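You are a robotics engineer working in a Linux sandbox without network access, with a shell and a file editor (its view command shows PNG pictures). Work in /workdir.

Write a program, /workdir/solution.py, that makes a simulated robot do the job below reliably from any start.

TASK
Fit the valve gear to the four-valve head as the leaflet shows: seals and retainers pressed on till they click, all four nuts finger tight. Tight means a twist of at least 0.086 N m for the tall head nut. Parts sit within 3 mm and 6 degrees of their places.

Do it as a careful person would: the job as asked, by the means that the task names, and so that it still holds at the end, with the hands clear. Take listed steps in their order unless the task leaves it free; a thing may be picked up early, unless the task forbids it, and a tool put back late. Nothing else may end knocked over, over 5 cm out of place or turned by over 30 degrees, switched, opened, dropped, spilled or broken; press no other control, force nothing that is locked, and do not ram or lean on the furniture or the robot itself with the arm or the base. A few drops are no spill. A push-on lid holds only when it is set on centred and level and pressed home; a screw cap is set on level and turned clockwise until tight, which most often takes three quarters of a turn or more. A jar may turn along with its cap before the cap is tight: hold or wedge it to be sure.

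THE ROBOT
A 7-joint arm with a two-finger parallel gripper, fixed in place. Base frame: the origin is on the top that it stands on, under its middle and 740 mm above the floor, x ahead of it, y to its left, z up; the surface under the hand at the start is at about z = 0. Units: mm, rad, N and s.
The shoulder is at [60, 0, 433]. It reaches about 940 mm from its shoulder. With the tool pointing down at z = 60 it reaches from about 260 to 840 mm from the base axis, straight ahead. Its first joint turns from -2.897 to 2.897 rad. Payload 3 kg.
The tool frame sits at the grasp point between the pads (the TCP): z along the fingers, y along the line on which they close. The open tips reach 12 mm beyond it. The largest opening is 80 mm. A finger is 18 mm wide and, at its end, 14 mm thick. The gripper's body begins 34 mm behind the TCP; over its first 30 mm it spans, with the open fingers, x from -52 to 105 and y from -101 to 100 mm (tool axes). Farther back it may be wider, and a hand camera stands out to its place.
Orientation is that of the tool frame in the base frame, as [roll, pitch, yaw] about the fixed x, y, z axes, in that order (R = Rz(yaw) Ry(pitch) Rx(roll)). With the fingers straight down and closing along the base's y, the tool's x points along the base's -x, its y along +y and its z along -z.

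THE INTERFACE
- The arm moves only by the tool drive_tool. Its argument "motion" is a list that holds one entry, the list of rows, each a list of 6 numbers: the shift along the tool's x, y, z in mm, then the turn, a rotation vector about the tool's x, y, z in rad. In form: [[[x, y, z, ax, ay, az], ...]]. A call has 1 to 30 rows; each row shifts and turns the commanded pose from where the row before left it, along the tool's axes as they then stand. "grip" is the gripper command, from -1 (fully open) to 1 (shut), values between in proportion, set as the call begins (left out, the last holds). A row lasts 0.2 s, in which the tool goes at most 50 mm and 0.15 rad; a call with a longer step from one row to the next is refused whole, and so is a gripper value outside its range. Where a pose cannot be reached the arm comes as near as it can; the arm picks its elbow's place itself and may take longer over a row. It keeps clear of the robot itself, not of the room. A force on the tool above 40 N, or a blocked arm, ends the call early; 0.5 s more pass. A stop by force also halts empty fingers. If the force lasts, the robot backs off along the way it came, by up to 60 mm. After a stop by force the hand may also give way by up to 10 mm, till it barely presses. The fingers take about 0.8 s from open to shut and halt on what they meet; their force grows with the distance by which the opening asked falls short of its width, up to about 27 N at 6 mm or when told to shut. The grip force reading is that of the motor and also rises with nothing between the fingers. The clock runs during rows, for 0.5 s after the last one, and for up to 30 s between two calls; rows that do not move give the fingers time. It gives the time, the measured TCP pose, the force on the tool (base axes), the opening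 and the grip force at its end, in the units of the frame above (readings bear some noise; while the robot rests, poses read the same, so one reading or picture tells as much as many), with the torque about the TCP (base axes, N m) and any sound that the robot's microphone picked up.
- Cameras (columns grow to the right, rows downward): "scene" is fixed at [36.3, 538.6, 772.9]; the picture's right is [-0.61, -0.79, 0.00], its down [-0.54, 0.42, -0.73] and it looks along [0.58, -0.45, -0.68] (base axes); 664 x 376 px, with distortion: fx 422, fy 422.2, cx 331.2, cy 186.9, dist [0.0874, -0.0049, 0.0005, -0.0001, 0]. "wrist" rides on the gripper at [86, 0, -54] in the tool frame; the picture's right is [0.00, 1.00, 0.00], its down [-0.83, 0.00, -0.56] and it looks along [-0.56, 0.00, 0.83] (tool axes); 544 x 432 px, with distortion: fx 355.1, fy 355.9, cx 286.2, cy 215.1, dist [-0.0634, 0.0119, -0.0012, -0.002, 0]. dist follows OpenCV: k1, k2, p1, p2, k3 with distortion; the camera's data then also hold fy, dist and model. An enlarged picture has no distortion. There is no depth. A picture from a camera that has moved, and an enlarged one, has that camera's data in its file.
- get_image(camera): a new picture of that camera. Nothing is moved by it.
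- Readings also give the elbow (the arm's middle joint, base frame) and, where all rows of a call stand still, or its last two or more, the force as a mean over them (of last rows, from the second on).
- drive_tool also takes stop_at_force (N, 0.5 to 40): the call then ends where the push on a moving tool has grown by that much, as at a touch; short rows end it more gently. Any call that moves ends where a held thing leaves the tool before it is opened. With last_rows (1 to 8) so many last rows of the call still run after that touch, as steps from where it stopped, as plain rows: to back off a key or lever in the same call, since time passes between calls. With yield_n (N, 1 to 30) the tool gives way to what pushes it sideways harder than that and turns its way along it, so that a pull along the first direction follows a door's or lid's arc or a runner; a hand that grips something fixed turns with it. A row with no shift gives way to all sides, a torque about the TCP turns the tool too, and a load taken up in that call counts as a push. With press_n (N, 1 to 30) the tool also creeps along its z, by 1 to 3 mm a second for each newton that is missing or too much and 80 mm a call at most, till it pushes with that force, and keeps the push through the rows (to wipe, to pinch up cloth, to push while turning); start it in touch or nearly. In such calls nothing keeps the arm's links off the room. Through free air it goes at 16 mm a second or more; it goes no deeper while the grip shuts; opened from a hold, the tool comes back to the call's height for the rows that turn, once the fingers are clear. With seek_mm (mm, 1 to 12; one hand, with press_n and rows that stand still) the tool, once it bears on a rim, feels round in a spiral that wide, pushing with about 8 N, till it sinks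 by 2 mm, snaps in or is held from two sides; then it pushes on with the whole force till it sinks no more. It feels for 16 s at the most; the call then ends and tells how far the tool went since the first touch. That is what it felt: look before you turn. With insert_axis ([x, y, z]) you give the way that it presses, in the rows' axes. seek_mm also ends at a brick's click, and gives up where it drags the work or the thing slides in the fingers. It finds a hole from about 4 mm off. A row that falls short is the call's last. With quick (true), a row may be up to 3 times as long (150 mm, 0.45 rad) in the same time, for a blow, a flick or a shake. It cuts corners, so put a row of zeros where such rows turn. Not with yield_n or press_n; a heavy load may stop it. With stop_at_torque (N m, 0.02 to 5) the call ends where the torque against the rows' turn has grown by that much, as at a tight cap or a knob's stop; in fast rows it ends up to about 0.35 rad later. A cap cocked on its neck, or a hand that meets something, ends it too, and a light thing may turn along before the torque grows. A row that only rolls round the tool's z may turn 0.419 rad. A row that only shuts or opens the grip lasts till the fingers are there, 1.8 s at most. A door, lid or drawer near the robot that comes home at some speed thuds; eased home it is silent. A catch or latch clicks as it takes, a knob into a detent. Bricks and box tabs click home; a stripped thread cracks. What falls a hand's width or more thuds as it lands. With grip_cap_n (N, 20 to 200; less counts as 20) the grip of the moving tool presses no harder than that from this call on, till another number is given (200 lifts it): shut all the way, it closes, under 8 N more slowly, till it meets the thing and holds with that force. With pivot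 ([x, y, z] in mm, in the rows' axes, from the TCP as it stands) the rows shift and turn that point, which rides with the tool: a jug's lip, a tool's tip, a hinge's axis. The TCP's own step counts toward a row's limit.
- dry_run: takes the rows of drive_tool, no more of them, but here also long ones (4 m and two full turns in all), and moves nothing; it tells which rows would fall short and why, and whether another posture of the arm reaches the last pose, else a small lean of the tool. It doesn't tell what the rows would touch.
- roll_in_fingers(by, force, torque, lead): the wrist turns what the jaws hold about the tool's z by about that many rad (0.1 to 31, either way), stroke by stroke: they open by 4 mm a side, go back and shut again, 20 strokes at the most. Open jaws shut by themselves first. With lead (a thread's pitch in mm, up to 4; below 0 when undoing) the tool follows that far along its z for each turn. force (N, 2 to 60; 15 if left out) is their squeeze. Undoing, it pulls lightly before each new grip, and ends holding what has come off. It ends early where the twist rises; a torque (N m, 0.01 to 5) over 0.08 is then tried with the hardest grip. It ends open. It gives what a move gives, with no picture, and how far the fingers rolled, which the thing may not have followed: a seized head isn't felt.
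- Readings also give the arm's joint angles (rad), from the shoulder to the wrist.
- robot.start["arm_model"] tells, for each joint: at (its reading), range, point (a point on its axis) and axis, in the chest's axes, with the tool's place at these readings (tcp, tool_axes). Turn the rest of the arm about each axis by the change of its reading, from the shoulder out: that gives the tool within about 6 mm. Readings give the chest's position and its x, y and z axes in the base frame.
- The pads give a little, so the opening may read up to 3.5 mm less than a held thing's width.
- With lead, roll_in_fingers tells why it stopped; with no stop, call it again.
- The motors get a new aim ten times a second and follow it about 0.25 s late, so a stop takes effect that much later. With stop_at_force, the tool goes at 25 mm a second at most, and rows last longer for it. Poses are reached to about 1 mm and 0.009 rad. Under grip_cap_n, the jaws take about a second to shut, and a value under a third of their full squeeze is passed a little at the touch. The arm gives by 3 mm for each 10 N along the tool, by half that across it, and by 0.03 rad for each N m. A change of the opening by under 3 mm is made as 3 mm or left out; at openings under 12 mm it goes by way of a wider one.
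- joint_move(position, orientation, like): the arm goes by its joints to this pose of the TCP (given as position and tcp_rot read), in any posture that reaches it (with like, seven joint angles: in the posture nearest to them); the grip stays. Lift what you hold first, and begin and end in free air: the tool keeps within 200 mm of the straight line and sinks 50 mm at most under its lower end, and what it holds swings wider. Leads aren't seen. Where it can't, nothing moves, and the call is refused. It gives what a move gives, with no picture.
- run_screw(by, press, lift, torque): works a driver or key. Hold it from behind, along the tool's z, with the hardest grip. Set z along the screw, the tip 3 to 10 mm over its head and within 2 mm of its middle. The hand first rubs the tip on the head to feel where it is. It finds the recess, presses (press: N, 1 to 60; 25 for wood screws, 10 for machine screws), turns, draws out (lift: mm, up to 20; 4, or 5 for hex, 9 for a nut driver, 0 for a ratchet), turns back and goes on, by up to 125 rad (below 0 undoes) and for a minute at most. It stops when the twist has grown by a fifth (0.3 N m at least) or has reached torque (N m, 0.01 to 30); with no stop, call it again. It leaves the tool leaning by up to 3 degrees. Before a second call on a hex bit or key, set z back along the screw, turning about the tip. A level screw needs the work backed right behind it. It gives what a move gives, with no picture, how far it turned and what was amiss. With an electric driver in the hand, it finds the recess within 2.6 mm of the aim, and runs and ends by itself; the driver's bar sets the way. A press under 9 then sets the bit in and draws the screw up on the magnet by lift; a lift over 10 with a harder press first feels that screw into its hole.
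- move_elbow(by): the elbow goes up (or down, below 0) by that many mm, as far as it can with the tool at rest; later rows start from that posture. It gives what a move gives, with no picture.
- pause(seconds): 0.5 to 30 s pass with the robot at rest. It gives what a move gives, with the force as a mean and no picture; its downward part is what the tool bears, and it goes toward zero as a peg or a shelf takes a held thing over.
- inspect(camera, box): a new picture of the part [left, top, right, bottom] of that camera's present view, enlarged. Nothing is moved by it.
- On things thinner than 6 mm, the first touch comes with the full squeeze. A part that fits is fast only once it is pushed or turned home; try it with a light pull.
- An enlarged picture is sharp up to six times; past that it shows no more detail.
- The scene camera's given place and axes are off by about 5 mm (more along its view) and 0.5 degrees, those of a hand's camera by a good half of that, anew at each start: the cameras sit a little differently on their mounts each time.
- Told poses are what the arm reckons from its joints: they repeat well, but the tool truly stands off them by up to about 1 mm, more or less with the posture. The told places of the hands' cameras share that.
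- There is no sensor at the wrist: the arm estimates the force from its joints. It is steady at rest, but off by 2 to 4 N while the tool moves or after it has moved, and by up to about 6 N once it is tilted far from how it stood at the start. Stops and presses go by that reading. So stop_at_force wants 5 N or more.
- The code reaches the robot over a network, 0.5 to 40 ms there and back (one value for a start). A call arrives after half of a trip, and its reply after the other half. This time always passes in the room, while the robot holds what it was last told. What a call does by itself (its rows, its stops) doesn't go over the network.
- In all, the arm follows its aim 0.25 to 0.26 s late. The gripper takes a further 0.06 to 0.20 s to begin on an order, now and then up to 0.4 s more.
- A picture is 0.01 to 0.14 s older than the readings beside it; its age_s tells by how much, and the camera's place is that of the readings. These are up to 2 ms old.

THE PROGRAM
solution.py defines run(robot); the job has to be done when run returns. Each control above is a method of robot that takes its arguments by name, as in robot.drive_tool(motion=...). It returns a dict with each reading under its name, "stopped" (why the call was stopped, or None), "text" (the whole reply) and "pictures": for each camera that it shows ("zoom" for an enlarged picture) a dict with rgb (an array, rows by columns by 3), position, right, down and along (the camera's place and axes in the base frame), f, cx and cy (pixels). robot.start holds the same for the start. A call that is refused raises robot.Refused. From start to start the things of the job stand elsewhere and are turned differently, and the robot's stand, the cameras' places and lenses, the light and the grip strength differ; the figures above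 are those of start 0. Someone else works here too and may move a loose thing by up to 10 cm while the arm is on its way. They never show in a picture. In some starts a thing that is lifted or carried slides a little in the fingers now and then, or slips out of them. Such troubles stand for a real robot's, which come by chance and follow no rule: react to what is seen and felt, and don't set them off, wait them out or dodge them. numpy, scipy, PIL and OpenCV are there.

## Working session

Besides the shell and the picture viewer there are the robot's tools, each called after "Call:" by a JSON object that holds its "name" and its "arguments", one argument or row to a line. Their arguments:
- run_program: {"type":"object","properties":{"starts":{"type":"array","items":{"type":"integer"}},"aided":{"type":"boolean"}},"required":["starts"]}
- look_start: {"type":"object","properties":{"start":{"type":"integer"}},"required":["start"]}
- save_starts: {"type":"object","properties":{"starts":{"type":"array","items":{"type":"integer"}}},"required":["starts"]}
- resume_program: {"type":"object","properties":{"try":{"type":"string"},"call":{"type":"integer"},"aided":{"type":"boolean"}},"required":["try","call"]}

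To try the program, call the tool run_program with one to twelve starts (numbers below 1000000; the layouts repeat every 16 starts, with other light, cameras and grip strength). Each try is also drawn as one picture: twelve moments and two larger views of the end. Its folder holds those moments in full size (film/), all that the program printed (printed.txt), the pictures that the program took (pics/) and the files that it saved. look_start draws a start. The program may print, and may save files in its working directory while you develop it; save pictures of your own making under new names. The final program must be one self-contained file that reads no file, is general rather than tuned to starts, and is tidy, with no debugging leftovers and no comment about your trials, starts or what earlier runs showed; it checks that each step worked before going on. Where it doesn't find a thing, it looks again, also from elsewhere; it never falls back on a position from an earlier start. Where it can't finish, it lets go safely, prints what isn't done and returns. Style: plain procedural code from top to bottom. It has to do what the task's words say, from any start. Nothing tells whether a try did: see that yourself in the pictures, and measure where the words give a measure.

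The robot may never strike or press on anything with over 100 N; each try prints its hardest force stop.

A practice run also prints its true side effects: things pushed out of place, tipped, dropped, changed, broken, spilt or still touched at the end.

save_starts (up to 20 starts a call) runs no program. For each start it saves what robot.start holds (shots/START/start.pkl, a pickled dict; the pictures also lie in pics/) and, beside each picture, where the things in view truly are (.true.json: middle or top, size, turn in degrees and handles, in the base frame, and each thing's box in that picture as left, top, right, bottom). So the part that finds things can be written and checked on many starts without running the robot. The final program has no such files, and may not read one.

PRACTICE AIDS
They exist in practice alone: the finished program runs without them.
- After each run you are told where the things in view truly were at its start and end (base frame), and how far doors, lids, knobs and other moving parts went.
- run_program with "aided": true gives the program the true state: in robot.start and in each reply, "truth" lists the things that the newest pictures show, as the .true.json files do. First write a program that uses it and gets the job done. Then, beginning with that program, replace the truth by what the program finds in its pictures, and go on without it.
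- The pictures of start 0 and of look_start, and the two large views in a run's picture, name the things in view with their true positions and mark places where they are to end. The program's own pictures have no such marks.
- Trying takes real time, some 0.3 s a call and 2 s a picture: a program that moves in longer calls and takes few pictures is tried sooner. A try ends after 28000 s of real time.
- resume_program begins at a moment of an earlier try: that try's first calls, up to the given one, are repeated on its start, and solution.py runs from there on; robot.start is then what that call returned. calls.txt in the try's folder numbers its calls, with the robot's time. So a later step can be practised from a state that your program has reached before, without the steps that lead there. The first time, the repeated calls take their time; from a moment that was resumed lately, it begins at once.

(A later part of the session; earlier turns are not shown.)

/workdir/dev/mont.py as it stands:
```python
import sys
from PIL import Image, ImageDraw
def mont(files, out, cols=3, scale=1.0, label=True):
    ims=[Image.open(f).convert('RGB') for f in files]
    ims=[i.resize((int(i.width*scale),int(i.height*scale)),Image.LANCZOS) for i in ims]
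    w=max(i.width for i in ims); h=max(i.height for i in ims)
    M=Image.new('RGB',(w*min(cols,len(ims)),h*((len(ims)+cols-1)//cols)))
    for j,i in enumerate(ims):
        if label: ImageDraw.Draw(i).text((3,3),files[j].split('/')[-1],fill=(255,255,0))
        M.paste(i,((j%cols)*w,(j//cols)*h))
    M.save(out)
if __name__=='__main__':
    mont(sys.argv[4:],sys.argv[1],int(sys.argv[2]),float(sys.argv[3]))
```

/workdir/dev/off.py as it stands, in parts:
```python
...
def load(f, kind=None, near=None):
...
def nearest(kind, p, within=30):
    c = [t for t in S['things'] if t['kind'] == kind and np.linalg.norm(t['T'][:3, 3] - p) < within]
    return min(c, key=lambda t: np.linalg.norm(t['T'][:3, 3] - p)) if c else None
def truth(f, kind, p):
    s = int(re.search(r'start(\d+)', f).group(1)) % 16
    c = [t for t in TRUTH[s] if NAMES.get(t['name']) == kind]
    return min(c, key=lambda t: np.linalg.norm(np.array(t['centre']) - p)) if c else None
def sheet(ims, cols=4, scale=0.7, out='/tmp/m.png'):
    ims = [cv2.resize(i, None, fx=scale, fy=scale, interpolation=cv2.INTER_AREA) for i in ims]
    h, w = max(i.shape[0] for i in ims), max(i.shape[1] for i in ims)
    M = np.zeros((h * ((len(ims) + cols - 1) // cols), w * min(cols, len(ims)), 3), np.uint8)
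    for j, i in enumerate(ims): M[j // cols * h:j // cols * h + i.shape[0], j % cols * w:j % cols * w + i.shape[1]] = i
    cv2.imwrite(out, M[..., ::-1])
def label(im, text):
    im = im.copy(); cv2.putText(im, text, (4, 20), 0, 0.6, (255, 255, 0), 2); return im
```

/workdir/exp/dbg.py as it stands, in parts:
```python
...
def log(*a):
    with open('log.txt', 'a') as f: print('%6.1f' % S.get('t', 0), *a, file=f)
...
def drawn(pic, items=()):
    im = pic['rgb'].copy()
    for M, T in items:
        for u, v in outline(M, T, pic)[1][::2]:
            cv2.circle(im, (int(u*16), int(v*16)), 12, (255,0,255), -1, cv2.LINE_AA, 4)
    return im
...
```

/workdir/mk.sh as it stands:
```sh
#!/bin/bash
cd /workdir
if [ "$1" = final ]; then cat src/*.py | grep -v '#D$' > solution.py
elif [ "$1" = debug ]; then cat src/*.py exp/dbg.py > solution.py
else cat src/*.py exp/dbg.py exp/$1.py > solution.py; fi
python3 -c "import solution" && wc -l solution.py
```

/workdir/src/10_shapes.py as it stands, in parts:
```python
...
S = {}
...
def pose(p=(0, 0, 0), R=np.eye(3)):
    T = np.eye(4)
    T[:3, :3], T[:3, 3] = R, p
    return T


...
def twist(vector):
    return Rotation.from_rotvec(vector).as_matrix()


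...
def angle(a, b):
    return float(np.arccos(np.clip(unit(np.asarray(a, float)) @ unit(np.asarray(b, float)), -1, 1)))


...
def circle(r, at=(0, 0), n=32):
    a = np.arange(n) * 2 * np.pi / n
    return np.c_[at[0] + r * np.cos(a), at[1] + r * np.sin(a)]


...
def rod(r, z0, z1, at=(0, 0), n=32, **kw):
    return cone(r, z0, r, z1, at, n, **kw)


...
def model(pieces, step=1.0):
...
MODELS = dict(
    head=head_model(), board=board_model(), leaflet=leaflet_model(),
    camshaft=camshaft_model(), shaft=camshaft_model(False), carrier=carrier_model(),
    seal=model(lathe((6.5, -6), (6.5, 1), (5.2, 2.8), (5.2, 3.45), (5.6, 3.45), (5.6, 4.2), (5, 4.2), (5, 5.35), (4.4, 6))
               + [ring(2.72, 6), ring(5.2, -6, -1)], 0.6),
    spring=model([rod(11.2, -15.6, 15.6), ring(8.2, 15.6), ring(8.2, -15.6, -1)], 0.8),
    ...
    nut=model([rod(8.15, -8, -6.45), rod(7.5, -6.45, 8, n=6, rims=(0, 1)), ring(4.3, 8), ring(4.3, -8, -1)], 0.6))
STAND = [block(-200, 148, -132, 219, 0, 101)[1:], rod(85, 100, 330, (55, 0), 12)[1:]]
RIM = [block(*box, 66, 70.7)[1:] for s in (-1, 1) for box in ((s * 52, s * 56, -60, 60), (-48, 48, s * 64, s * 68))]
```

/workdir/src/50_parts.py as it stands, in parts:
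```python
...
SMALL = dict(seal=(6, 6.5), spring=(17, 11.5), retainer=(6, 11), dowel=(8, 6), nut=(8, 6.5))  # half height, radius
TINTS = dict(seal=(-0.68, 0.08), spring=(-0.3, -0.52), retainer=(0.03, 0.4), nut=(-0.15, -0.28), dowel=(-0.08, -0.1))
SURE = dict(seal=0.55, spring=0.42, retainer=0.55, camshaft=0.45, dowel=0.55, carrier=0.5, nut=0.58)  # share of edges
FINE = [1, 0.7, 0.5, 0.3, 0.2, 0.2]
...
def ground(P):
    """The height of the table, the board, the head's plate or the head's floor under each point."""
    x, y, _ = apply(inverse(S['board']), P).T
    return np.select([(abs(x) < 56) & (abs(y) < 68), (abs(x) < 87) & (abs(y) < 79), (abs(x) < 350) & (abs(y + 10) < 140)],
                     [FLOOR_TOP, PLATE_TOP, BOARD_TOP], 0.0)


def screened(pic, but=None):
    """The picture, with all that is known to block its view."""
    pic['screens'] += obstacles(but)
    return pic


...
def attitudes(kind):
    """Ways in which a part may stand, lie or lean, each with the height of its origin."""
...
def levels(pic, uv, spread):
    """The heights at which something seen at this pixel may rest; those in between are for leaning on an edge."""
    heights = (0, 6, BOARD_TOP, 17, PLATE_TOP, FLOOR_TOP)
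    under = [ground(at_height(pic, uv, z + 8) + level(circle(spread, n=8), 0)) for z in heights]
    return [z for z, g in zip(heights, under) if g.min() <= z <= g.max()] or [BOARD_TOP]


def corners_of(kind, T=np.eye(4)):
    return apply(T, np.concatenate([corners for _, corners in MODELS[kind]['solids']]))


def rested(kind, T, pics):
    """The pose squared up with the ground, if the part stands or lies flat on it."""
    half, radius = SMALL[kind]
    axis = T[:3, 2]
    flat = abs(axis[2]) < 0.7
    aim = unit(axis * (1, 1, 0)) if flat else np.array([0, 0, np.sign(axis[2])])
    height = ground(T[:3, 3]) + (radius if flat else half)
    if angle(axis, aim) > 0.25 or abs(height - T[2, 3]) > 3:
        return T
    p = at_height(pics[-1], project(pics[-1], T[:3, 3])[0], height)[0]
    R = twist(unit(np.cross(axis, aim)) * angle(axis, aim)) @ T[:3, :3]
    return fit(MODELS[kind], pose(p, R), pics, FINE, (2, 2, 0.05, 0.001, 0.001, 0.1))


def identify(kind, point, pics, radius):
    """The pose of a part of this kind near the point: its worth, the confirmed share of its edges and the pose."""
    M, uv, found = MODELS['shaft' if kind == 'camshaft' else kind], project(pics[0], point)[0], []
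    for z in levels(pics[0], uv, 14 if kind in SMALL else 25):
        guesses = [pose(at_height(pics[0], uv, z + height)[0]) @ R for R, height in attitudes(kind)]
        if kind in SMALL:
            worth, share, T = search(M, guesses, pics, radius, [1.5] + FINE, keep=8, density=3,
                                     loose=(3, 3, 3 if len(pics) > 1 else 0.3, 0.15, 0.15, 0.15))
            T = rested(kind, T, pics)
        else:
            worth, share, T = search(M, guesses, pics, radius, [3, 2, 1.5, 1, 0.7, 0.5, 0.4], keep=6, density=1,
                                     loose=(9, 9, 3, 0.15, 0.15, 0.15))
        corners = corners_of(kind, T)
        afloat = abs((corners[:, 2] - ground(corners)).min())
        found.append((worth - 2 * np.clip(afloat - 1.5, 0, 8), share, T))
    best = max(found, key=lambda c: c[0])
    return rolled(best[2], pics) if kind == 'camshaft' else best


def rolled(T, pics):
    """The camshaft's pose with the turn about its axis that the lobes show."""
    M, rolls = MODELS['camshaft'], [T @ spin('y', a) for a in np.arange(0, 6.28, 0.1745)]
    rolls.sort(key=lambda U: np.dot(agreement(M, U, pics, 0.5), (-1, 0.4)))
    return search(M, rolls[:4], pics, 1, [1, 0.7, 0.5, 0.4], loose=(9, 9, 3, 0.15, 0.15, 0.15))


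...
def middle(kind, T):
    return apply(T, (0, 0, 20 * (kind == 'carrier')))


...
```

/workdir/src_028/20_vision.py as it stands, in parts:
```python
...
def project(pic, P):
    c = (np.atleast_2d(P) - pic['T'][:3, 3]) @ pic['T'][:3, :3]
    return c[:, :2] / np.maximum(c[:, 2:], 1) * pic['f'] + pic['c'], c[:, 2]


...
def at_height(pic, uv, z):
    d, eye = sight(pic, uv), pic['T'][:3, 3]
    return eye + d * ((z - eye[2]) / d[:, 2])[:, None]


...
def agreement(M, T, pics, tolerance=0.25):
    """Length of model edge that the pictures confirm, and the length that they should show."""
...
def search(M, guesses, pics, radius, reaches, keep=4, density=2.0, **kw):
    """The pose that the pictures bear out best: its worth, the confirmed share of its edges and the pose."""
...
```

View /tmp/m.png

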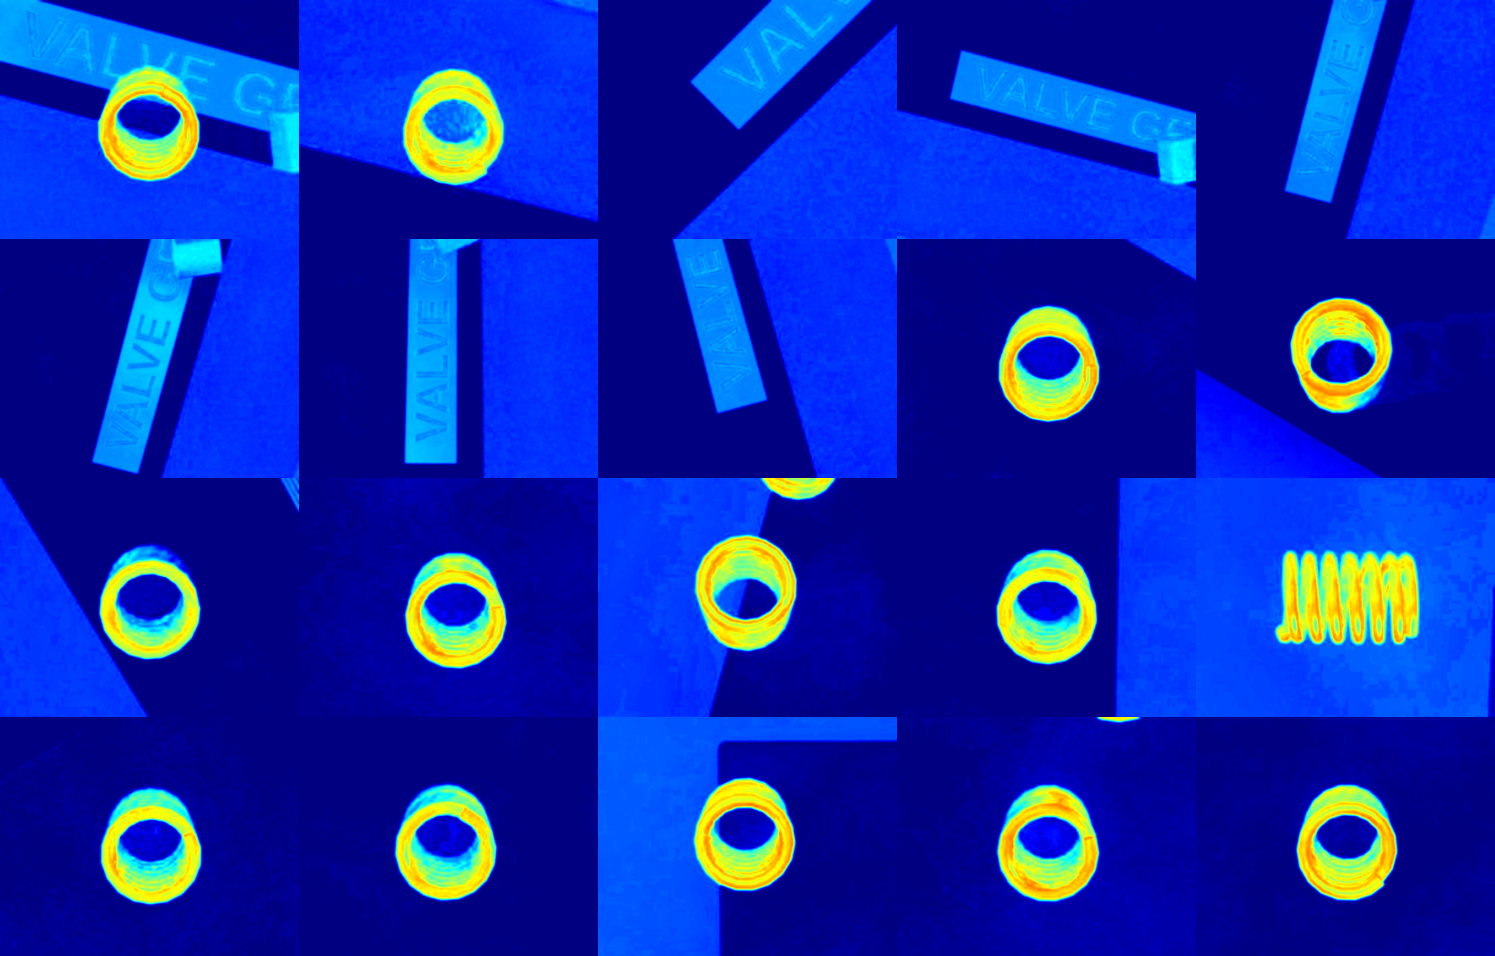

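```bash
cd /workdir && python3 - <<'EOF'
p='src/50_parts.py'; s=open(p).read()
s=s.replace('''def rested(kind, T, pics):''','''def evidence(kind, T, pics):
    """The pictures to match a part in. A spring's outline is plainer in its blue colour, with the coils' gaps closed."""
    for pic in pics if kind == 'spring' else []:
        if 'blue' not in pic:
            scale = pic['f'] / project(pic, T[:3, 3])[1][0]
            L = np.log(cv2.GaussianBlur(pic['rgb'].astype(np.float32), (0, 0), 0.15 * scale) + 8) - S['wood']
            blue = np.clip((L[..., 2] - L[..., 0] - 0.45) * 700, 0, 160).astype(np.uint8)
            disc = cv2.getStructuringElement(cv2.MORPH_ELLIPSE, (int(9 * scale) | 1,) * 2)
            rgb = cv2.cvtColor(cv2.morphologyEx(blue, cv2.MORPH_CLOSE, disc) + 60, cv2.COLOR_GRAY2RGB)
            pic['blue'] = {'rgb': rgb, **{key: pic[key] for key in ('f', 'c', 'T', 'screens')}}
    return [pic['blue'] for pic in pics if kind == 'spring'] + pics


def rested(kind, T, pics):''')
s=s.replace('''project(pics[0], point)[0], []
    for z in levels''','''project(pics[0], point)[0], []
    depth, pics = 3 if len(pics) > 1 else 0.3, evidence(kind, pose(point), pics)
    for z in levels''')
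s=s.replace("loose=(3, 3, 3 if len(pics) > 1 else 0.3, 0.15, 0.15, 0.15))","loose=(3, 3, depth, 0.15, 0.15, 0.15))")
open(p,'w').write(s)
EOF
./mk.sh debug; cat > dev/t_spr.py <<'EOF'
from off import *
import time
fs = sorted(glob.glob('runs/029*/d*_spring*.pkl')) + sorted(glob.glob('runs/028_start0/d*ex_spring*.pkl'))
ims=[]
for f in fs:
    pic, poses = load(f)
    centre = at_height(pic, (np.array(pic['rgb'].shape[1::-1]) / 2), 25)[0]
    thing = nearest('spring', centre, 20) if '_ex_' in f else None
    screened(pic, thing)
    t0=time.process_time()
    w, sh, T = identify('spring', thing['T'][:3,3] if thing else centre, [pic], 14)
    tr = truth(f, 'spring', T[:3,3])
    err = T[:3,3] - tr['centre']
    odd = tr['tilt'] > 5 and tr['tilt'] < 175 or np.linalg.norm(err) > (2 if '_ex_' in f else 5) or sh < 0.55
    if odd:
        print(f[5:42], round(w), round(sh,2), err, round(np.degrees(angle(T[:3,2],(0,0,1)))), tr['tilt'], round(time.process_time()-t0,1))
        ims.append(label(drawn(pic, [(MODELS['spring'], T)]), f[5:30]))
    else: ok = globals().setdefault('OK', []); ok.append((w, sh, np.linalg.norm(err[:2]), '_ex_' in f))
ok=np.array(OK)
for k in (0,1): print(k, (ok[:,3]==k).sum(), np.percentile(ok[ok[:,3]==k,:3], [0,50,100], axis=0).T)
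sheet(ims[:24], 6, 0.45)
EOF
python3 dev/t_spr.py
```

```text
1582 solution.py
029_start10/d0006_005_spring_68.pkl 52 0.55 [ 0.52  0.77 -0.  ] 0 0 0.7
029_start10/d0006_011_spring_65.pkl 49 0.52 [ 1.28  1.38 -0.  ] 0 0 0.9
029_start10/d0006_019_spring_63.pkl 50 0.57 [-4.18  3.5  -5.5 ] 90 0 0.9
029_start10/d0053_025_spring_71.pkl 46 0.53 [ 0.44  0.96 -0.  ] 0 0 2.7
029_start10/d0126_045_ex_spring_62.pk -8 0.38 [0.55 5.91 0.5 ] 90 90 2.7
029_start11/d0009_004_spring_61.pkl 22 0.46 [ 2.13 -2.37  0.  ] 0 0 0.7
029_start11/d0009_005_spring_61.pkl 41 0.51 [ 0.85 -1.07 -0.  ] 0 0 0.7
029_start11/d0009_013_spring_41.pkl -68 0.22 [-17.82  21.7    2.09] 61 90 0.8
029_start11/d0009_014_spring_40.pkl -77 0.09 [-19.54  19.71   2.09] 61 90 0.7
029_start11/d0061_038_spring_40.pkl -19 0.36 [ 1.64 -0.8   2.08] 62 90 0.9
029_start12/d0007_006_spring_63.pkl 49 0.52 [-0.31  1.2  -0.  ] 0 0 0.7
029_start12/d0007_009_spring_65.pkl 57 0.54 [ 0.44  0.97 -0.  ] 0 0 0.7
029_start12/d0007_016_spring_66.pkl -50 0.14 [ -1.   -18.09  -3.92] 58 0 0.8
029_start12/d0007_019_spring_47.pkl 25 0.47 [-0.11  0.57  0.5 ] 90 90 0.9
029_start12/d0128_049_ex_spring_39.pk 34 0.5 [-0.66 -0.23  0.5 ] 90 90 1.0
029_start13/d0009_008_spring_58.pkl 35 0.5 [0.56 0.61 0.  ] 0 0 0.7
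029_start13/d0009_014_spring_68.pkl 36 0.51 [ 0.31  0.57 -0.  ] 0 0 2.3
029_start13/d0009_015_spring_71.pkl 44 0.53 [ 0.41  0.7  -0.  ] 0 0 2.3
029_start13/d0070_032_ex_spring_1.pkl -70 0.01 [-31.18   8.3   -0.  ] 0 0 0.9
029_start13/d0083_035_ex_spring_69.pk 42 0.52 [ 0.34 -0.06  0.  ] 0 0 1.9
029_start14/d0007_010_spring_67.pkl 35 0.51 [ 0.59 -0.43  0.  ] 0 0 2.3
029_start15/d0008_012_spring_46.pkl 12 0.44 [0.16 1.31 0.5 ] 90 90 0.8
029_start15/d0008_015_spring_46.pkl 23 0.47 [0.14 0.92 0.5 ] 90 90 0.9
029_start15/d0059_030_ex_spring_47.pk 17 0.45 [0.16 0.99 0.5 ] 90 90 1.0
029_start15/d0063_031_ex_spring_44.pk 56 0.57 [0.25 1.58 0.5 ] 90 90 1.0
029_start4/d0008_004_spring_72.pkl 49 0.54 [ 0.99  1.75 -0.  ] 0 0 0.7
029_start4/d0008_016_spring_69.pkl 47 0.53 [-0.42  1.72 -0.  ] 0 0 2.5
029_start4/d0053_032_spring_65.pkl 52 0.55 [-0.21 -0.12 -0.  ] 0 0 2.9
029_start4/d0097_040_ex_spring_80.pkl 86 0.67 [ 2.07 -0.19 -0.  ] 0 0 2.8
029_start4/d0125_047_ex_spring_35.pkl -62 0.08 [-17.98  -9.21 -17.5 ] 90 0 2.8
029_start5/d0007_004_spring_69.pkl 39 0.51 [ 0.78  0.47 -0.  ] 0 0 0.7
029_start5/d0007_013_spring_47.pkl 17 0.45 [ 0.74  0.74 -0.5 ] 90 90 2.4
029_start5/d0051_029_spring_46.pkl 7 0.42 [ 0.46 -0.58 -0.5 ] 90 90 1.0
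029_start5/d0063_030_ex_spring_37.pkl 0 0.4 [ 0.05 -0.09 -0.5 ] 90 90 1.0
029_start5/d0102_041_ex_spring_39.pkl 60 0.61 [ 0.32  0.86 -0.5 ] 90 90 1.0
029_start6/d0008_007_spring_65.pkl 44 0.51 [ 1.34 -0.26  0.  ] 0 0 0.7
029_start6/d0008_014_spring_64.pkl 58 0.54 [ 1.   -0.19 -0.  ] 0 0 2.2
029_start6/d0008_016_spring_70.pkl 38 0.51 [0.61 0.67 0.  ] 0 0 0.8
029_start7/d0006_005_spring_61.pkl 48 0.52 [ 0.37  0.38 -0.  ] 0 0 0.6
029_start7/d0006_008_spring_62.pkl 37 0.5 [ 0.3  -0.19 -0.  ] 0 0 0.7
029_start7/d0006_014_spring_53.pkl 26 0.47 [-0.21 -0.35  0.  ] 0 0 0.8
029_start7/d0006_017_spring_42.pkl 1 0.4 [ 0.46 -0.32  0.5 ] 90 90 0.8
029_start7/d0080_037_ex_spring_43.pkl 22 0.51 [-0.52 -0.79  0.5 ] 90 90 0.9
029_start8/d0009_004_spring_65.pkl 48 0.53 [-0.2   0.23 -0.  ] 0 0 0.6
029_start8/d0009_005_spring_67.pkl 44 0.53 [ 0.17  0.27 -0.  ] 0 0 0.7
029_start8/d0009_008_spring_64.pkl 35 0.5 [-0.26  0.45 -0.  ] 0 0 0.7
029_start8/d0009_017_spring_44.pkl 14 0.44 [ 0.53 -0.45  0.5 ] 90 90 0.8
029_start8/d0108_047_ex_spring_45.pkl 9 0.44 [0.44 1.2  0.5 ] 90 90 1.0
029_start9/d0008_008_spring_59.pkl 25 0.51 [0.76 0.78 0.  ] 0 0 0.7
029_start9/d0008_012_spring_66.pkl -5 0.49 [-46.03  -8.51  -3.91] 60 0 0.6
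029_start9/d0008_013_spring_72.pkl 43 0.52 [ 0.86 -0.44  0.  ] 0 0 0.8
029_start9/d0060_030_spring_47.pkl 26 0.47 [-1.75 -0.63  0.5 ] 90 90 1.0
029_start9/d0110_041_ex_spring_44.pkl 6 0.42 [0.39 0.53 0.5 ] 90 90 1.0
028_start0/d0542_085_ex_spring_77.pkl 69 0.62 [-42.   -59.36  12.  ] 0 0 0.9
028_start0/d0738_119_ex_spring_59.pkl -41 0.25 [ 28.46  -5.31 -11.51] 91 0 2.7
028_start0/d0756_123_ex_spring_42.pkl -68 0.08 [21.41  8.83 -5.5 ] 88 0 0.9
028_start0/d0778_127_ex_spring_39.pkl -49 0.17 [27.5  -2.32 -5.5 ] 90 0 2.6
028_start0/d0920_154_ex_spring_60.pkl -39 0.11 [ 30.07 -24.16  -5.5 ] 90 0 2.6
028_start0/d0939_158_ex_spring_43.pkl -42 0.2 [  8.65 -13.67  -5.5 ] 90 0 2.6
028_start0/d0953_160_ex_spring_43.pkl -46 0.18 [ 5.2 -3.3 -5.5] 90 0 2.7
028_start0/d0971_162_ex_spring_43.pkl -39 0.22 [-4.67 -7.83 -5.5 ] 90 0 2.7
028_start0/d0987_164_ex_spring_53.pkl -47 0.22 [ -3.5   -5.92 -11.51] 88 0 2.7
028_start0/d1011_168_ex_spring_57.pkl -63 0.1 [-6.26  3.57 -5.5 ] 90 0 2.5
028_start0/d1027_170_ex_spring_42.pkl -47 0.26 [21.23 -4.22 -5.5 ] 90 0 0.9
028_start0/d1046_172_ex_spring_44.pkl -59 0.12 [-0.41 -0.6  -5.5 ] 90 0 2.6
028_start0/d1065_174_ex_spring_43.pkl -43 0.2 [ 2.55 -5.41 -5.5 ] 90 0 2.7
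028_start0/d1081_176_ex_spring_39.pkl -57 0.15 [  3.92  -0.84 -17.5 ] 89 0 2.6
028_start0/d1234_203_ex_spring_59.pkl -26 0.33 [ 28.32 -12.16 -17.5 ] 89 0 2.6
028_start0/d1256_206_ex_spring_43.pkl -59 0.11 [ 36.3  -15.14 -17.5 ] 91 0 2.6
028_start0/d1290_210_ex_spring_57.pkl -53 0.15 [ -9.88 -19.17  -5.5 ] 90 0 0.9
028_start0/d1308_213_ex_spring_43.pkl -62 0.09 [ 17.24  -0.3  -17.5 ] 92 0 2.4
028_start0/d1322_215_ex_spring_44.pkl -39 0.22 [-6.9  -7.72 -5.5 ] 90 0 2.5
028_start0/d1341_217_ex_spring_44.pkl -49 0.18 [ 16.13 -17.86 -17.5 ] 90 0 2.6
028_start0/d1356_219_ex_spring_34.pkl -30 0.31 [29.72 -7.69 -5.5 ] 90 0 2.6
028_start0/d1497_246_ex_spring_58.pkl -51 0.1 [18.11  4.07 -5.5 ] 90 0 1.8
028_start0/d1517_249_ex_spring_58.pkl -55 0.14 [ 22.02 -20.79 -17.5 ] 90 0 2.5
028_start0/d1536_252_ex_spring_57.pkl -55 0.14 [ 18.91 -17.12 -17.5 ] 90 0 2.5
028_start0/d1555_256_ex_spring_42.pkl -71 0.06 [  9.87   4.33 -17.5 ] 89 0 2.2
028_start0/d1567_259_ex_spring_57.pkl -60 0.11 [ 17.63 -18.85  -5.5 ] 90 0 0.7
0 10 [[49.5  60.38 76.27]
 [ 0.55  0.57  0.64]
 [ 0.27  0.83  2.16]]
1 38 [[ 59.03  79.68 102.96]
 [  0.58   0.65   0.73]
 [  0.05   0.58   1.47]]
```

```bash
cd /workdir && cat > dev/t_ph.py <<'EOF'
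from off import *
rows=[]
for run in ['028_start%d'%s for s in range(4)]+['029_start%d'%s for s in range(4,16)]:
    for l in open('runs/%s/log.txt'%run):
        if '=====' in l: break
        m = re.match(r'\s*([\d.]+)\s+spot ([\d.]+) \[(.*?)\] (\w+) (-?\d+) ([\d.]+) \[(.*?)\] (\d+)', l)
        if m:
            t, clear, tint, kind, w, sh, p, tilt = m.groups(); p=np.array(p.split(),float)
            tr = truth(run, kind, p); d = np.linalg.norm(p[:2]-tr['centre'][:2]) if tr else 999
            rows.append((kind, d<6, float(sh), int(w), float(clear), tint, run[4:], p, tilt))
for kind in ('seal','retainer','dowel','nut'):
    R=[r for r in rows if r[0]==kind]
    good=np.array([r[2:5] for r in R if r[1] or kind=='nut' and r[3]>30])
    print(kind, len(good), np.percentile(good,[0,10,50],axis=0).T.round(2).tolist())
    for r in R:
        if (r[1] and (r[2]<0.62 or r[3]<25)) or (not r[1] and (r[2]>0.5 and (kind!='nut' or r[3]<45))): print('   ', *r)
EOF
python3 dev/t_ph.py
```

```text
seal 64 [[0.58, 0.78, 0.83], [30.0, 78.9, 89.0], [0.81, 0.9, 1.09]]
    seal True 0.58 30 1.21 -0.69  0.06 start3 [603.83 116.56   6.5 ] 90
retainer 64 [[0.38, 0.76, 0.84], [-3.0, 61.3, 83.0], [0.53, 0.73, 0.94]]
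    retainer False 0.85 12 0.29 0.07 0.05 start2 [498.61 147.95  33.15] 90
    retainer True 0.38 -3 0.83 0.05 0.42 start8 [351.7  415.81  15.99] 58
    retainer True 0.47 11 0.92 0.07 0.42 start8 [351.24 418.56   9.99] 55
    retainer False 0.55 -6 0.33 0.09 0.06 start11 [ 501.61 -170.9    28.01] 94
    retainer False 0.77 0 0.22 0.08 0.09 start11 [ 386.45 -247.58   33.15] 90
dowel 30 [[0.51, 0.56, 0.7], [15.0, 19.9, 38.5], [0.24, 0.32, 0.5]]
    dowel False 0.52 16 0.69 -0.02 -0.07 start1 [184.76 287.25  18.  ] 90
    dowel True 0.55 20 0.54  0.01 -0.01 start1 [112.79 433.32  19.55] 31
    dowel False 0.55 1 0.47 -0.01 -0.03 start1 [172.69 288.52  18.  ] 90
    dowel False 0.57 3 0.41 -0.01 -0.04 start1 [173.84 284.79  18.  ] 90
    dowel True 0.56 19 0.49 -0.07 -0.05 start2 [415.74 344.83  19.54] 23
    dowel False 0.63 6 0.23  0.02 -0.01 start2 [516.19 280.37  28.15] 90
    dowel True 0.58 23 0.53 -0.03 -0.03 start3 [354.41 369.46  20.  ] 0
    dowel False 0.52 15 0.7 -0.14 -0.26 start4 [ 253.27 -136.87   18.  ] 90
    dowel False 0.55 18 0.5 -0.12 -0.25 start4 [ 253.41 -189.42   18.  ] 90
    dowel True 0.6 27 0.54 -0.11 -0.14 start5 [371.98 154.31  20.  ] 0
    dowel False 0.65 18 0.42 -0.13 -0.21 start5 [672.66 402.52   6.56] 65
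    dowel True 0.61 25 0.56 -0.04 -0.02 start6 [467.81  49.99  19.55] 23
    dowel False 0.76 -14 0.24  0.01 -0.   start6 [273.58 133.77   6.  ] 91
    dowel False 0.54 17 0.55 -0.01 -0.05 start7 [ 188.86 -180.34   18.  ] 90
    dowel False 0.58 21 0.41 -0.13 -0.26 start7 [ 204.3  -203.55   18.  ] 90
    dowel False 0.54 16 0.54 -0.16 -0.24 start8 [429.31 403.31  20.  ] 0
    dowel True 0.56 19 0.54 -0.05 -0.06 start8 [380.   384.59  19.55] 28
    dowel False 0.54 17 0.47 -0.13 -0.26 start8 [241.06 254.12  18.  ] 90
    dowel True 0.51 15 0.53 0.02 0.02 start11 [442.93 -84.41  20.  ] 0
    dowel True 0.54 21 0.61 -0.11 -0.11 start12 [354.04 129.11  20.  ] 0
    dowel False 0.59 -1 0.31 -0.01 -0.02 start12 [ 790.79 -289.76    6.55] 70
    dowel False 0.82 -6 0.27 -0.01 -0.03 start12 [ 613.34 -490.81    6.  ] 90
    dowel False 0.55 13 0.58 -0.17 -0.25 start13 [522.62 342.98  18.  ] 90
    dowel False 0.53 17 0.45 -0.14 -0.25 start15 [254.11 254.17  18.  ] 90
nut 64 [[0.68, 0.74, 0.82], [40.0, 48.3, 61.0], [0.3, 0.48, 0.81]]
    nut False 0.55 -1 0.25 -0.09 -0.15 start5 [161.67  87.59   6.9 ] 75
    nut False 0.68 42 0.43 -0.14 -0.26 start6 [ 261.76 -117.65    6.5 ] 90
    nut False 0.68 40 0.78 -0.17 -0.33 start7 [  98.58 -325.28   18.5 ] 90
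    nut False 0.59 -1 0.23 -0.09 -0.14 start11 [ 646.63 -217.52    6.9 ] 70
```

```bash
cd /workdir && python3 dev/mont.py /tmp/m.png 4 0.7 runs/029_start8/d*retainer_{37,38,46,47}.jpg runs/029_start11/d*_spring_4?.jpg runs/029_start10/d0006_019*.jpg runs/029_start11/d*_dowel_5[01].jpg runs/029_start10/d*ex_dowel_5*.jpg  2>&1 | tail -1; ls runs/029_start8/d*retainer*.jpg; python3 -c "
import pickle
for t in pickle.load(open('data/truth.pkl','rb'))[8]:
    if 'retainer' in t['name']: print(t)"
```

```text
FileNotFoundError: [Errno 2] No such file or directory: 'runs/029_start8/d*retainer_37.jpg'
runs/029_start8/d0009_009_retainer_87.jpg
runs/029_start8/d0009_010_retainer_86.jpg
runs/029_start8/d0009_011_retainer_84.jpg
runs/029_start8/d0009_015_retainer_38.jpg
runs/029_start8/d0044_030_retainer_47.jpg
runs/029_start8/d0044_033_retainer_47.jpg
runs/029_start8/d0077_039_ex_retainer_91.jpg
runs/029_start8/d0083_041_ex_retainer_85.jpg
runs/029_start8/d0096_043_ex_retainer_84.jpg
{'name': 'spring retainer', 'centre': [353.0, 418.0, 11.0], 'size': [22.0, 22.0, 12.0], 'yaw': 4.0, 'tilt': 54, 'foot_top_z': [-3.0, 24.0]}
{'name': 'spring retainer', 'centre': [781.0, 424.0, 6.0], 'size': [22.0, 22.0, 12.0], 'yaw': -40.0, 'tilt': 0, 'foot_top_z': [0.0, 12.0]}
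{'name': 'spring retainer', 'centre': [815.0, 329.0, 18.0], 'size': [22.0, 22.0, 12.0], 'yaw': -95.0, 'tilt': 0, 'foot_top_z': [12.0, 24.0]}
{'name': 'spring retainer', 'centre': [686.0, 303.0, 18.0], 'size': [22.0, 22.0, 12.0], 'yaw': 29.0, 'tilt': 0, 'foot_top_z': [12.0, 24.0]}
```

```bash
cd /workdir && python3 dev/mont.py /tmp/m.png 4 0.7 runs/029_start8/d*retainer_{38,47}.jpg runs/029_start11/d*_spring_4?.jpg runs/029_start10/d0006_019*.jpg runs/029_start11/d*_dowel_5[01].jpg runs/029_start10/d*ex_dowel_5*.jpg runs/029_start14/d*ex_dowel_[56]*.jpg
```

```text
(no output)
```

View /tmp/m.png

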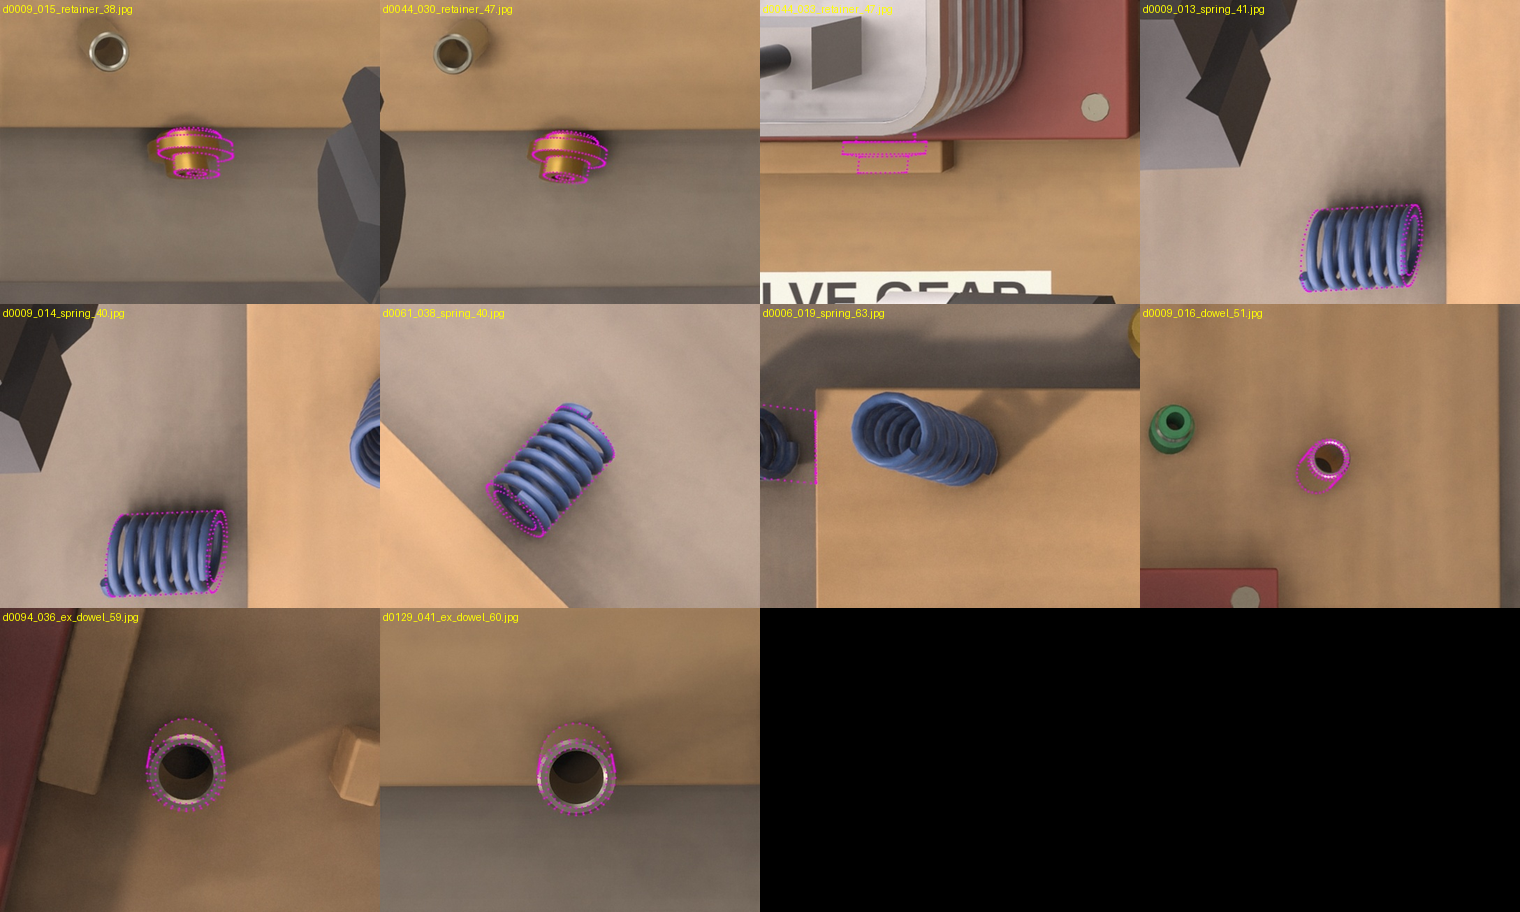

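```bash
cd /workdir && python3 - <<'EOF'
p='src/50_parts.py'; s=open(p).read()
a=s.index('def identify('); b=s.index('def rolled(')
s=s[:a]+'''def support(kind, T, pics):
    """The share of a part's edges that the pictures confirm at this pose."""
    if kind == 'spring':
        found, total = agreement(MODELS['coil'], T, evidence(kind, T, pics)[:len(pics)], 0.6)
    else:
        found, total = agreement(MODELS[kind], T, pics, 0.2 if kind in SMALL else 0.4)
    return found / max(total, (70 if kind in SMALL else 300) * len(pics))


def identify(kind, point, pics, radius):
    """The pose of a part of this kind near the point: its worth, the confirmed share of its edges and the pose."""
    M, uv = MODELS['shaft' if kind == 'camshaft' else kind], project(pics[0], point)[0]
    views = evidence(kind, pose(point), pics)

    def best(guesses, within):
        if kind in SMALL:
            worth, _, T = search(M, guesses, views, within, [1.5] + FINE, keep=8, density=3,
                                 loose=(3, 3, 3 if len(pics) > 1 else 0.3, 0.15, 0.15, 0.15))
            T = rested(kind, T, views)
            worth -= 6 * (0.01 < abs(T[2, 2]) < 0.9999)
        else:
            worth, _, T = search(M, guesses, views, within, [3, 2, 1.5, 1, 0.7, 0.5, 0.4], keep=6, density=1,
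                                 loose=(9, 9, 3, 0.15, 0.15, 0.15))
        corners = corners_of(kind, T)
        return worth - 2 * np.clip(abs((corners[:, 2] - ground(corners)).min()) - 1.5, 0, 8), T

    found = [best([pose(at_height(pics[0], uv, z + height)[0]) @ R for R, height in attitudes(kind)], radius)
             for z in levels(pics[0], uv, 14 if kind in SMALL else 25)]
    worth, T = max(found, key=lambda c: c[0])
    if kind in SMALL and 0.3 < support(kind, T, pics) < 0.72:
        nearby = [T @ pose(R=twist((*w, 0))) for r in (0.15, 0.3) for w in circle(r, n=8)]
        worth, T = max((worth, T), best(nearby, 4), key=lambda c: c[0])
    if kind == 'camshaft':
        T = rolled(T, pics)[2]
    return worth, support(kind, T, pics), T


'''+s[b:]
s=s.replace("SURE = dict(seal=0.55, spring=0.42, retainer=0.55, camshaft=0.45, dowel=0.55, carrier=0.5, nut=0.58)","SURE = dict(seal=0.52, spring=0.45, retainer=0.52, camshaft=0.45, dowel=0.48, carrier=0.5, nut=0.58)")
open(p,'w').write(s)
p='src/10_shapes.py'; s=open(p).read()
s=s.replace("STAND = [","MODELS['coil'] = model([rod(11.2, -15.6, 15.6)], 0.8)\nMODELS['coil']['sharp'][:] = False\nSTAND = [")
open(p,'w').write(s)
EOF
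./mk.sh debug; cat > dev/t_all.py <<'EOF'
from off import *
import time
pat = sys.argv[1]
fs = sorted(glob.glob(pat))
ims=[]; OK={}
for f in fs:
    kind = re.search(r'_(seal|spring|retainer|dowel|nut|camshaft|carrier)_', f).group(1)
    pic, poses = load(f)
    p = poses[0][:3,3]
    centre = at_height(pic, (np.array(pic['rgb'].shape[1::-1]) / 2), 25)[0]
    thing = nearest(kind, centre, 40) if '_ex_' in f else None
    screened(pic, thing)
    t0=time.process_time()
    w, sh, T = identify(kind, thing['T'][:3,3] if thing else p + (2,-3,0), [pic], 14)
    tr = truth(f, kind, T[:3,3]) if kind != 'nut' else dict(centre=p, tilt=90)
    if tr is None: continue
    err = middle(kind, T) - tr['centre']; tilt = np.degrees(angle(T[:3,2],(0,0,1)))
    dt = min(abs(tilt - tr['tilt']), abs(180 - tilt - tr['tilt']) if kind in ('spring','dowel') else 999)
    real = np.linalg.norm(err[:2]) < 7
    if (real and (dt > 8 or np.linalg.norm(err) > (2.5 if '_ex_' in f else 6) or sh < SURE[kind] + 0.08)) or (not real and sh > SURE[kind] - 0.05):
        print('real' if real else 'NONE', f[9:42], round(w), round(sh,2), err, round(tilt), tr['tilt'], round(time.process_time()-t0,1))
        ims.append(label(drawn(pic, [(MODELS[kind], T)]), f[5:30]))
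    if real: OK.setdefault((kind, '_ex_' in f), []).append((w, sh, np.linalg.norm(err[:2])))
for k,v in OK.items(): print(k, len(v), np.percentile(v, [0,10,50], axis=0).T.round(2).tolist())
if ims: sheet(ims[:24], 6, 0.45)
EOF
(python3 dev/t_all.py 'runs/029*/d*_spring_*.pkl' > /tmp/a.txt; python3 dev/t_all.py 'runs/029*/d*_retainer_*.pkl' >> /tmp/a.txt ) & python3 dev/t_all.py 'runs/029*/d*_dowel_*.pkl' > /tmp/b.txt; wait; cat /tmp/a.txt /tmp/b.txt
```

```text
1601 solution.py
real start10/d0006_019_spring_63.pkl 1 0.34 [4.78 0.84 4.81] 28 90 1.8
real start10/d0126_045_ex_spring_62.pk -8 0.26 [0.55 5.91 0.5 ] 90 90 2.7
real start11/d0009_011_spring_67.pkl 46 0.8 [-2.08 -4.26 -1.19] 15 0 1.4
NONE start11/d0009_013_spring_41.pkl -20 0.42 [ 9.51 -1.13  2.1 ] 61 90 1.1
NONE start11/d0009_014_spring_40.pkl -19 0.43 [ 9.54 -1.1   2.1 ] 61 90 1.1
real start11/d0061_038_spring_40.pkl -16 0.55 [3.07 0.63 2.06] 74 90 1.5
real start9/d0008_008_spring_59.pkl 16 0.85 [0.12 3.9  5.97] 2 0 1.8
('spring', False) 47 [[-15.69, 13.54, 43.55], [0.34, 0.71, 0.83], [0.23, 0.34, 0.94]]
('spring', True) 45 [[-7.58, 23.52, 76.21], [0.26, 0.77, 0.88], [0.05, 0.32, 0.7]]
NONE start11/d0041_028_retainer_54.pkl 7 0.58 [-221.53  177.97   15.15] 90 0 3.5
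NONE start14/d0035_018_retainer_40.pkl 9 0.6 [-314.38 -128.46   58.64] 58 0 2.9
NONE start5/d0034_021_retainer_41.pkl 27 0.57 [ -59.37 -176.02   59.65] 81 0 3.5
real start8/d0009_015_retainer_38.pkl 13 0.56 [ 3.62 -4.29 10.96] 56 54 2.9
('retainer', False) 49 [[12.81, 55.44, 76.02], [0.56, 0.72, 0.8], [0.2, 0.44, 1.08]]
('retainer', True) 47 [[51.79, 62.76, 74.57], [0.69, 0.73, 0.81], [0.12, 0.24, 0.56]]
NONE start10/d0006_015_dowel_44.pkl 1 0.47 [ -34.98 -195.26   -1.44] 73 0 1.3
real start11/d0009_016_dowel_51.pkl 9 0.52 [ 0.53  4.41 -0.45] 39 0 0.7
NONE start12/d0007_027_dowel_58.pkl -6 0.59 [ 275.45 -223.4   -13.45] 70 0 1.8
NONE start13/d0009_017_dowel_55.pkl 14 0.54 [142.62 234.98  -2.  ] 90 0 0.9
real start14/d0007_015_dowel_75.pkl 23 0.75 [-0.25  0.81 -6.01] 7 0 1.4
NONE start15/d0008_014_dowel_47.pkl 11 0.49 [-63.81 -44.06  -2.  ] 90 0 0.8
NONE start15/d0008_020_dowel_52.pkl 19 0.43 [-43.9 -27.8  -2. ] 90 0 0.9
NONE start4/d0008_019_dowel_51.pkl 15 0.47 [-94.73 -28.87  -2.  ] 90 0 0.9
NONE start4/d0008_025_dowel_38.pkl 23 0.46 [-93.51 -81.42  -2.  ] 90 0 1.0
NONE start4/d0008_026_dowel_48.pkl 23 0.65 [-118.15  -44.62   -1.45] 56 0 0.9
real start6/d0008_022_dowel_61.pkl 27 0.69 [ 0.41  3.17 -0.45] 24 0 0.9
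NONE start6/d0008_026_dowel_45.pkl -2 0.45 [-110.23  -62.28   -1.43] 60 0 0.9
NONE start7/d0006_020_dowel_49.pkl 13 0.51 [-174.62   67.66   10.  ] 90 0 0.9
NONE start7/d0006_021_dowel_44.pkl 1 0.47 [ -39.41 -287.01   10.56] 73 0 0.9
NONE start7/d0006_022_dowel_53.pkl 13 0.46 [-174.67   15.27   10.  ] 90 0 0.9
NONE start7/d0006_024_dowel_40.pkl 11 0.55 [-198.03   51.99   10.56] 56 0 0.9
NONE start7/d0006_026_dowel_57.pkl 21 0.58 [-174.7     2.46   10.  ] 90 0 0.9
NONE start7/d0006_027_dowel_44.pkl 2 0.48 [ 63.76 187.82  12.56] 59 90 0.8
NONE start7/d0006_028_dowel_45.pkl 3 0.47 [-13.54  87.68  10.  ] 85 0 1.9
NONE start7/d0085_038_ex_dowel_69.pkl 25 0.58 [-174.48    3.74   10.  ] 90 0 0.8
NONE start8/d0009_020_dowel_53.pkl 15 0.46 [48.29 22.32 -0.  ] 0 0 1.9
real start8/d0009_021_dowel_55.pkl 26 0.68 [-1.44  2.4  -0.46] 22 0 0.9
NONE start8/d0009_022_dowel_38.pkl 3 0.49 [-176.57 -197.38   -1.43] 55 0 0.9
NONE start9/d0008_021_dowel_48.pkl 18 0.54 [-200.56  104.04   -0.  ] 90 90 1.9
('dowel', False) 22 [[8.69, 26.26, 40.87], [0.52, 0.63, 0.71], [0.06, 0.57, 1.03]]
('dowel', True) 20 [[23.21, 25.9, 48.85], [0.69, 0.71, 0.8], [0.1, 0.3, 0.72]]
```

```bash
cd /workdir && cat > dev/t_one.py <<'EOF'
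from off import *
ims=[]
for f in sys.argv[1:]:
    kind = re.search(r'_(seal|spring|retainer|dowel|nut|camshaft|carrier)_', f).group(1)
    pic, poses = load(f)
    p = poses[0][:3,3]
    centre = at_height(pic, (np.array(pic['rgb'].shape[1::-1]) / 2), 25)[0]
    thing = nearest(kind, centre, 40) if '_ex_' in f else None
    screened(pic, thing)
    w, sh, T = identify(kind, thing['T'][:3,3] if thing else p + (2,-3,0), [pic], 14)
    print(f, w, sh, T[:3,3], T[:3,2])
    ims.append(label(drawn(pic, [(MODELS[kind], T)]), f[5:30]))
    if kind == 'spring':
        ims.append(drawn(pic['blue'], [(MODELS[kind], poses[0])]))
        print([ (round(a), round(b)) for U in (T, poses[0]) for a,b in (agreement(MODELS[kind], U, [pic['blue']], .2), agreement(MODELS[kind], U, [pic], .2), agreement(MODELS['coil'], U, [pic['blue']], .6))])
sheet(ims, 4, 0.7)
EOF
python3 dev/t_one.py runs/029_start11/d0009_013*.pkl runs/029_start11/d0061_038*.pkl runs/029_start10/d0126_045*.pkl runs/029_start7/d0085_038*.pkl runs/029_start8/d0009_015*.pkl
```

```text
runs/029_start11/d0009_013_spring_41.pkl -19.551651407950104 0.42205353863226536 [ 541.51 -527.13   13.1 ] [ 0.64 -0.59  0.48]
[(72, 140), (32, 140), (35, 83), (37, 187), (66, 187), (55, 119)]
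runs/029_start11/d0061_038_spring_40.pkl -15.691054681218425 0.5489868464573144 [ 535.07 -525.37   13.06] [-0.65 -0.7   0.28]
[(59, 165), (65, 165), (61, 111), (44, 172), (69, 172), (66, 112)]
runs/029_start10/d0126_045_ex_spring_62.pkl -7.58130652337087 0.25798051360070234 [196.55  -7.09  11.5 ] [-0.7   0.72  0.  ]
[(33, 155), (44, 155), (26, 101), (14, 162), (101, 162), (16, 108)]
runs/029_start7/d0085_038_ex_dowel_69.pkl 24.634394754375812 0.578139637822207 [ 204.52 -202.26   18.  ] [ 1.  0. -0.]
runs/029_start8/d0009_015_retainer_38.pkl 12.811694050396085 0.5577731538215112 [356.62 413.71  21.96] [0.01 0.83 0.56]
```

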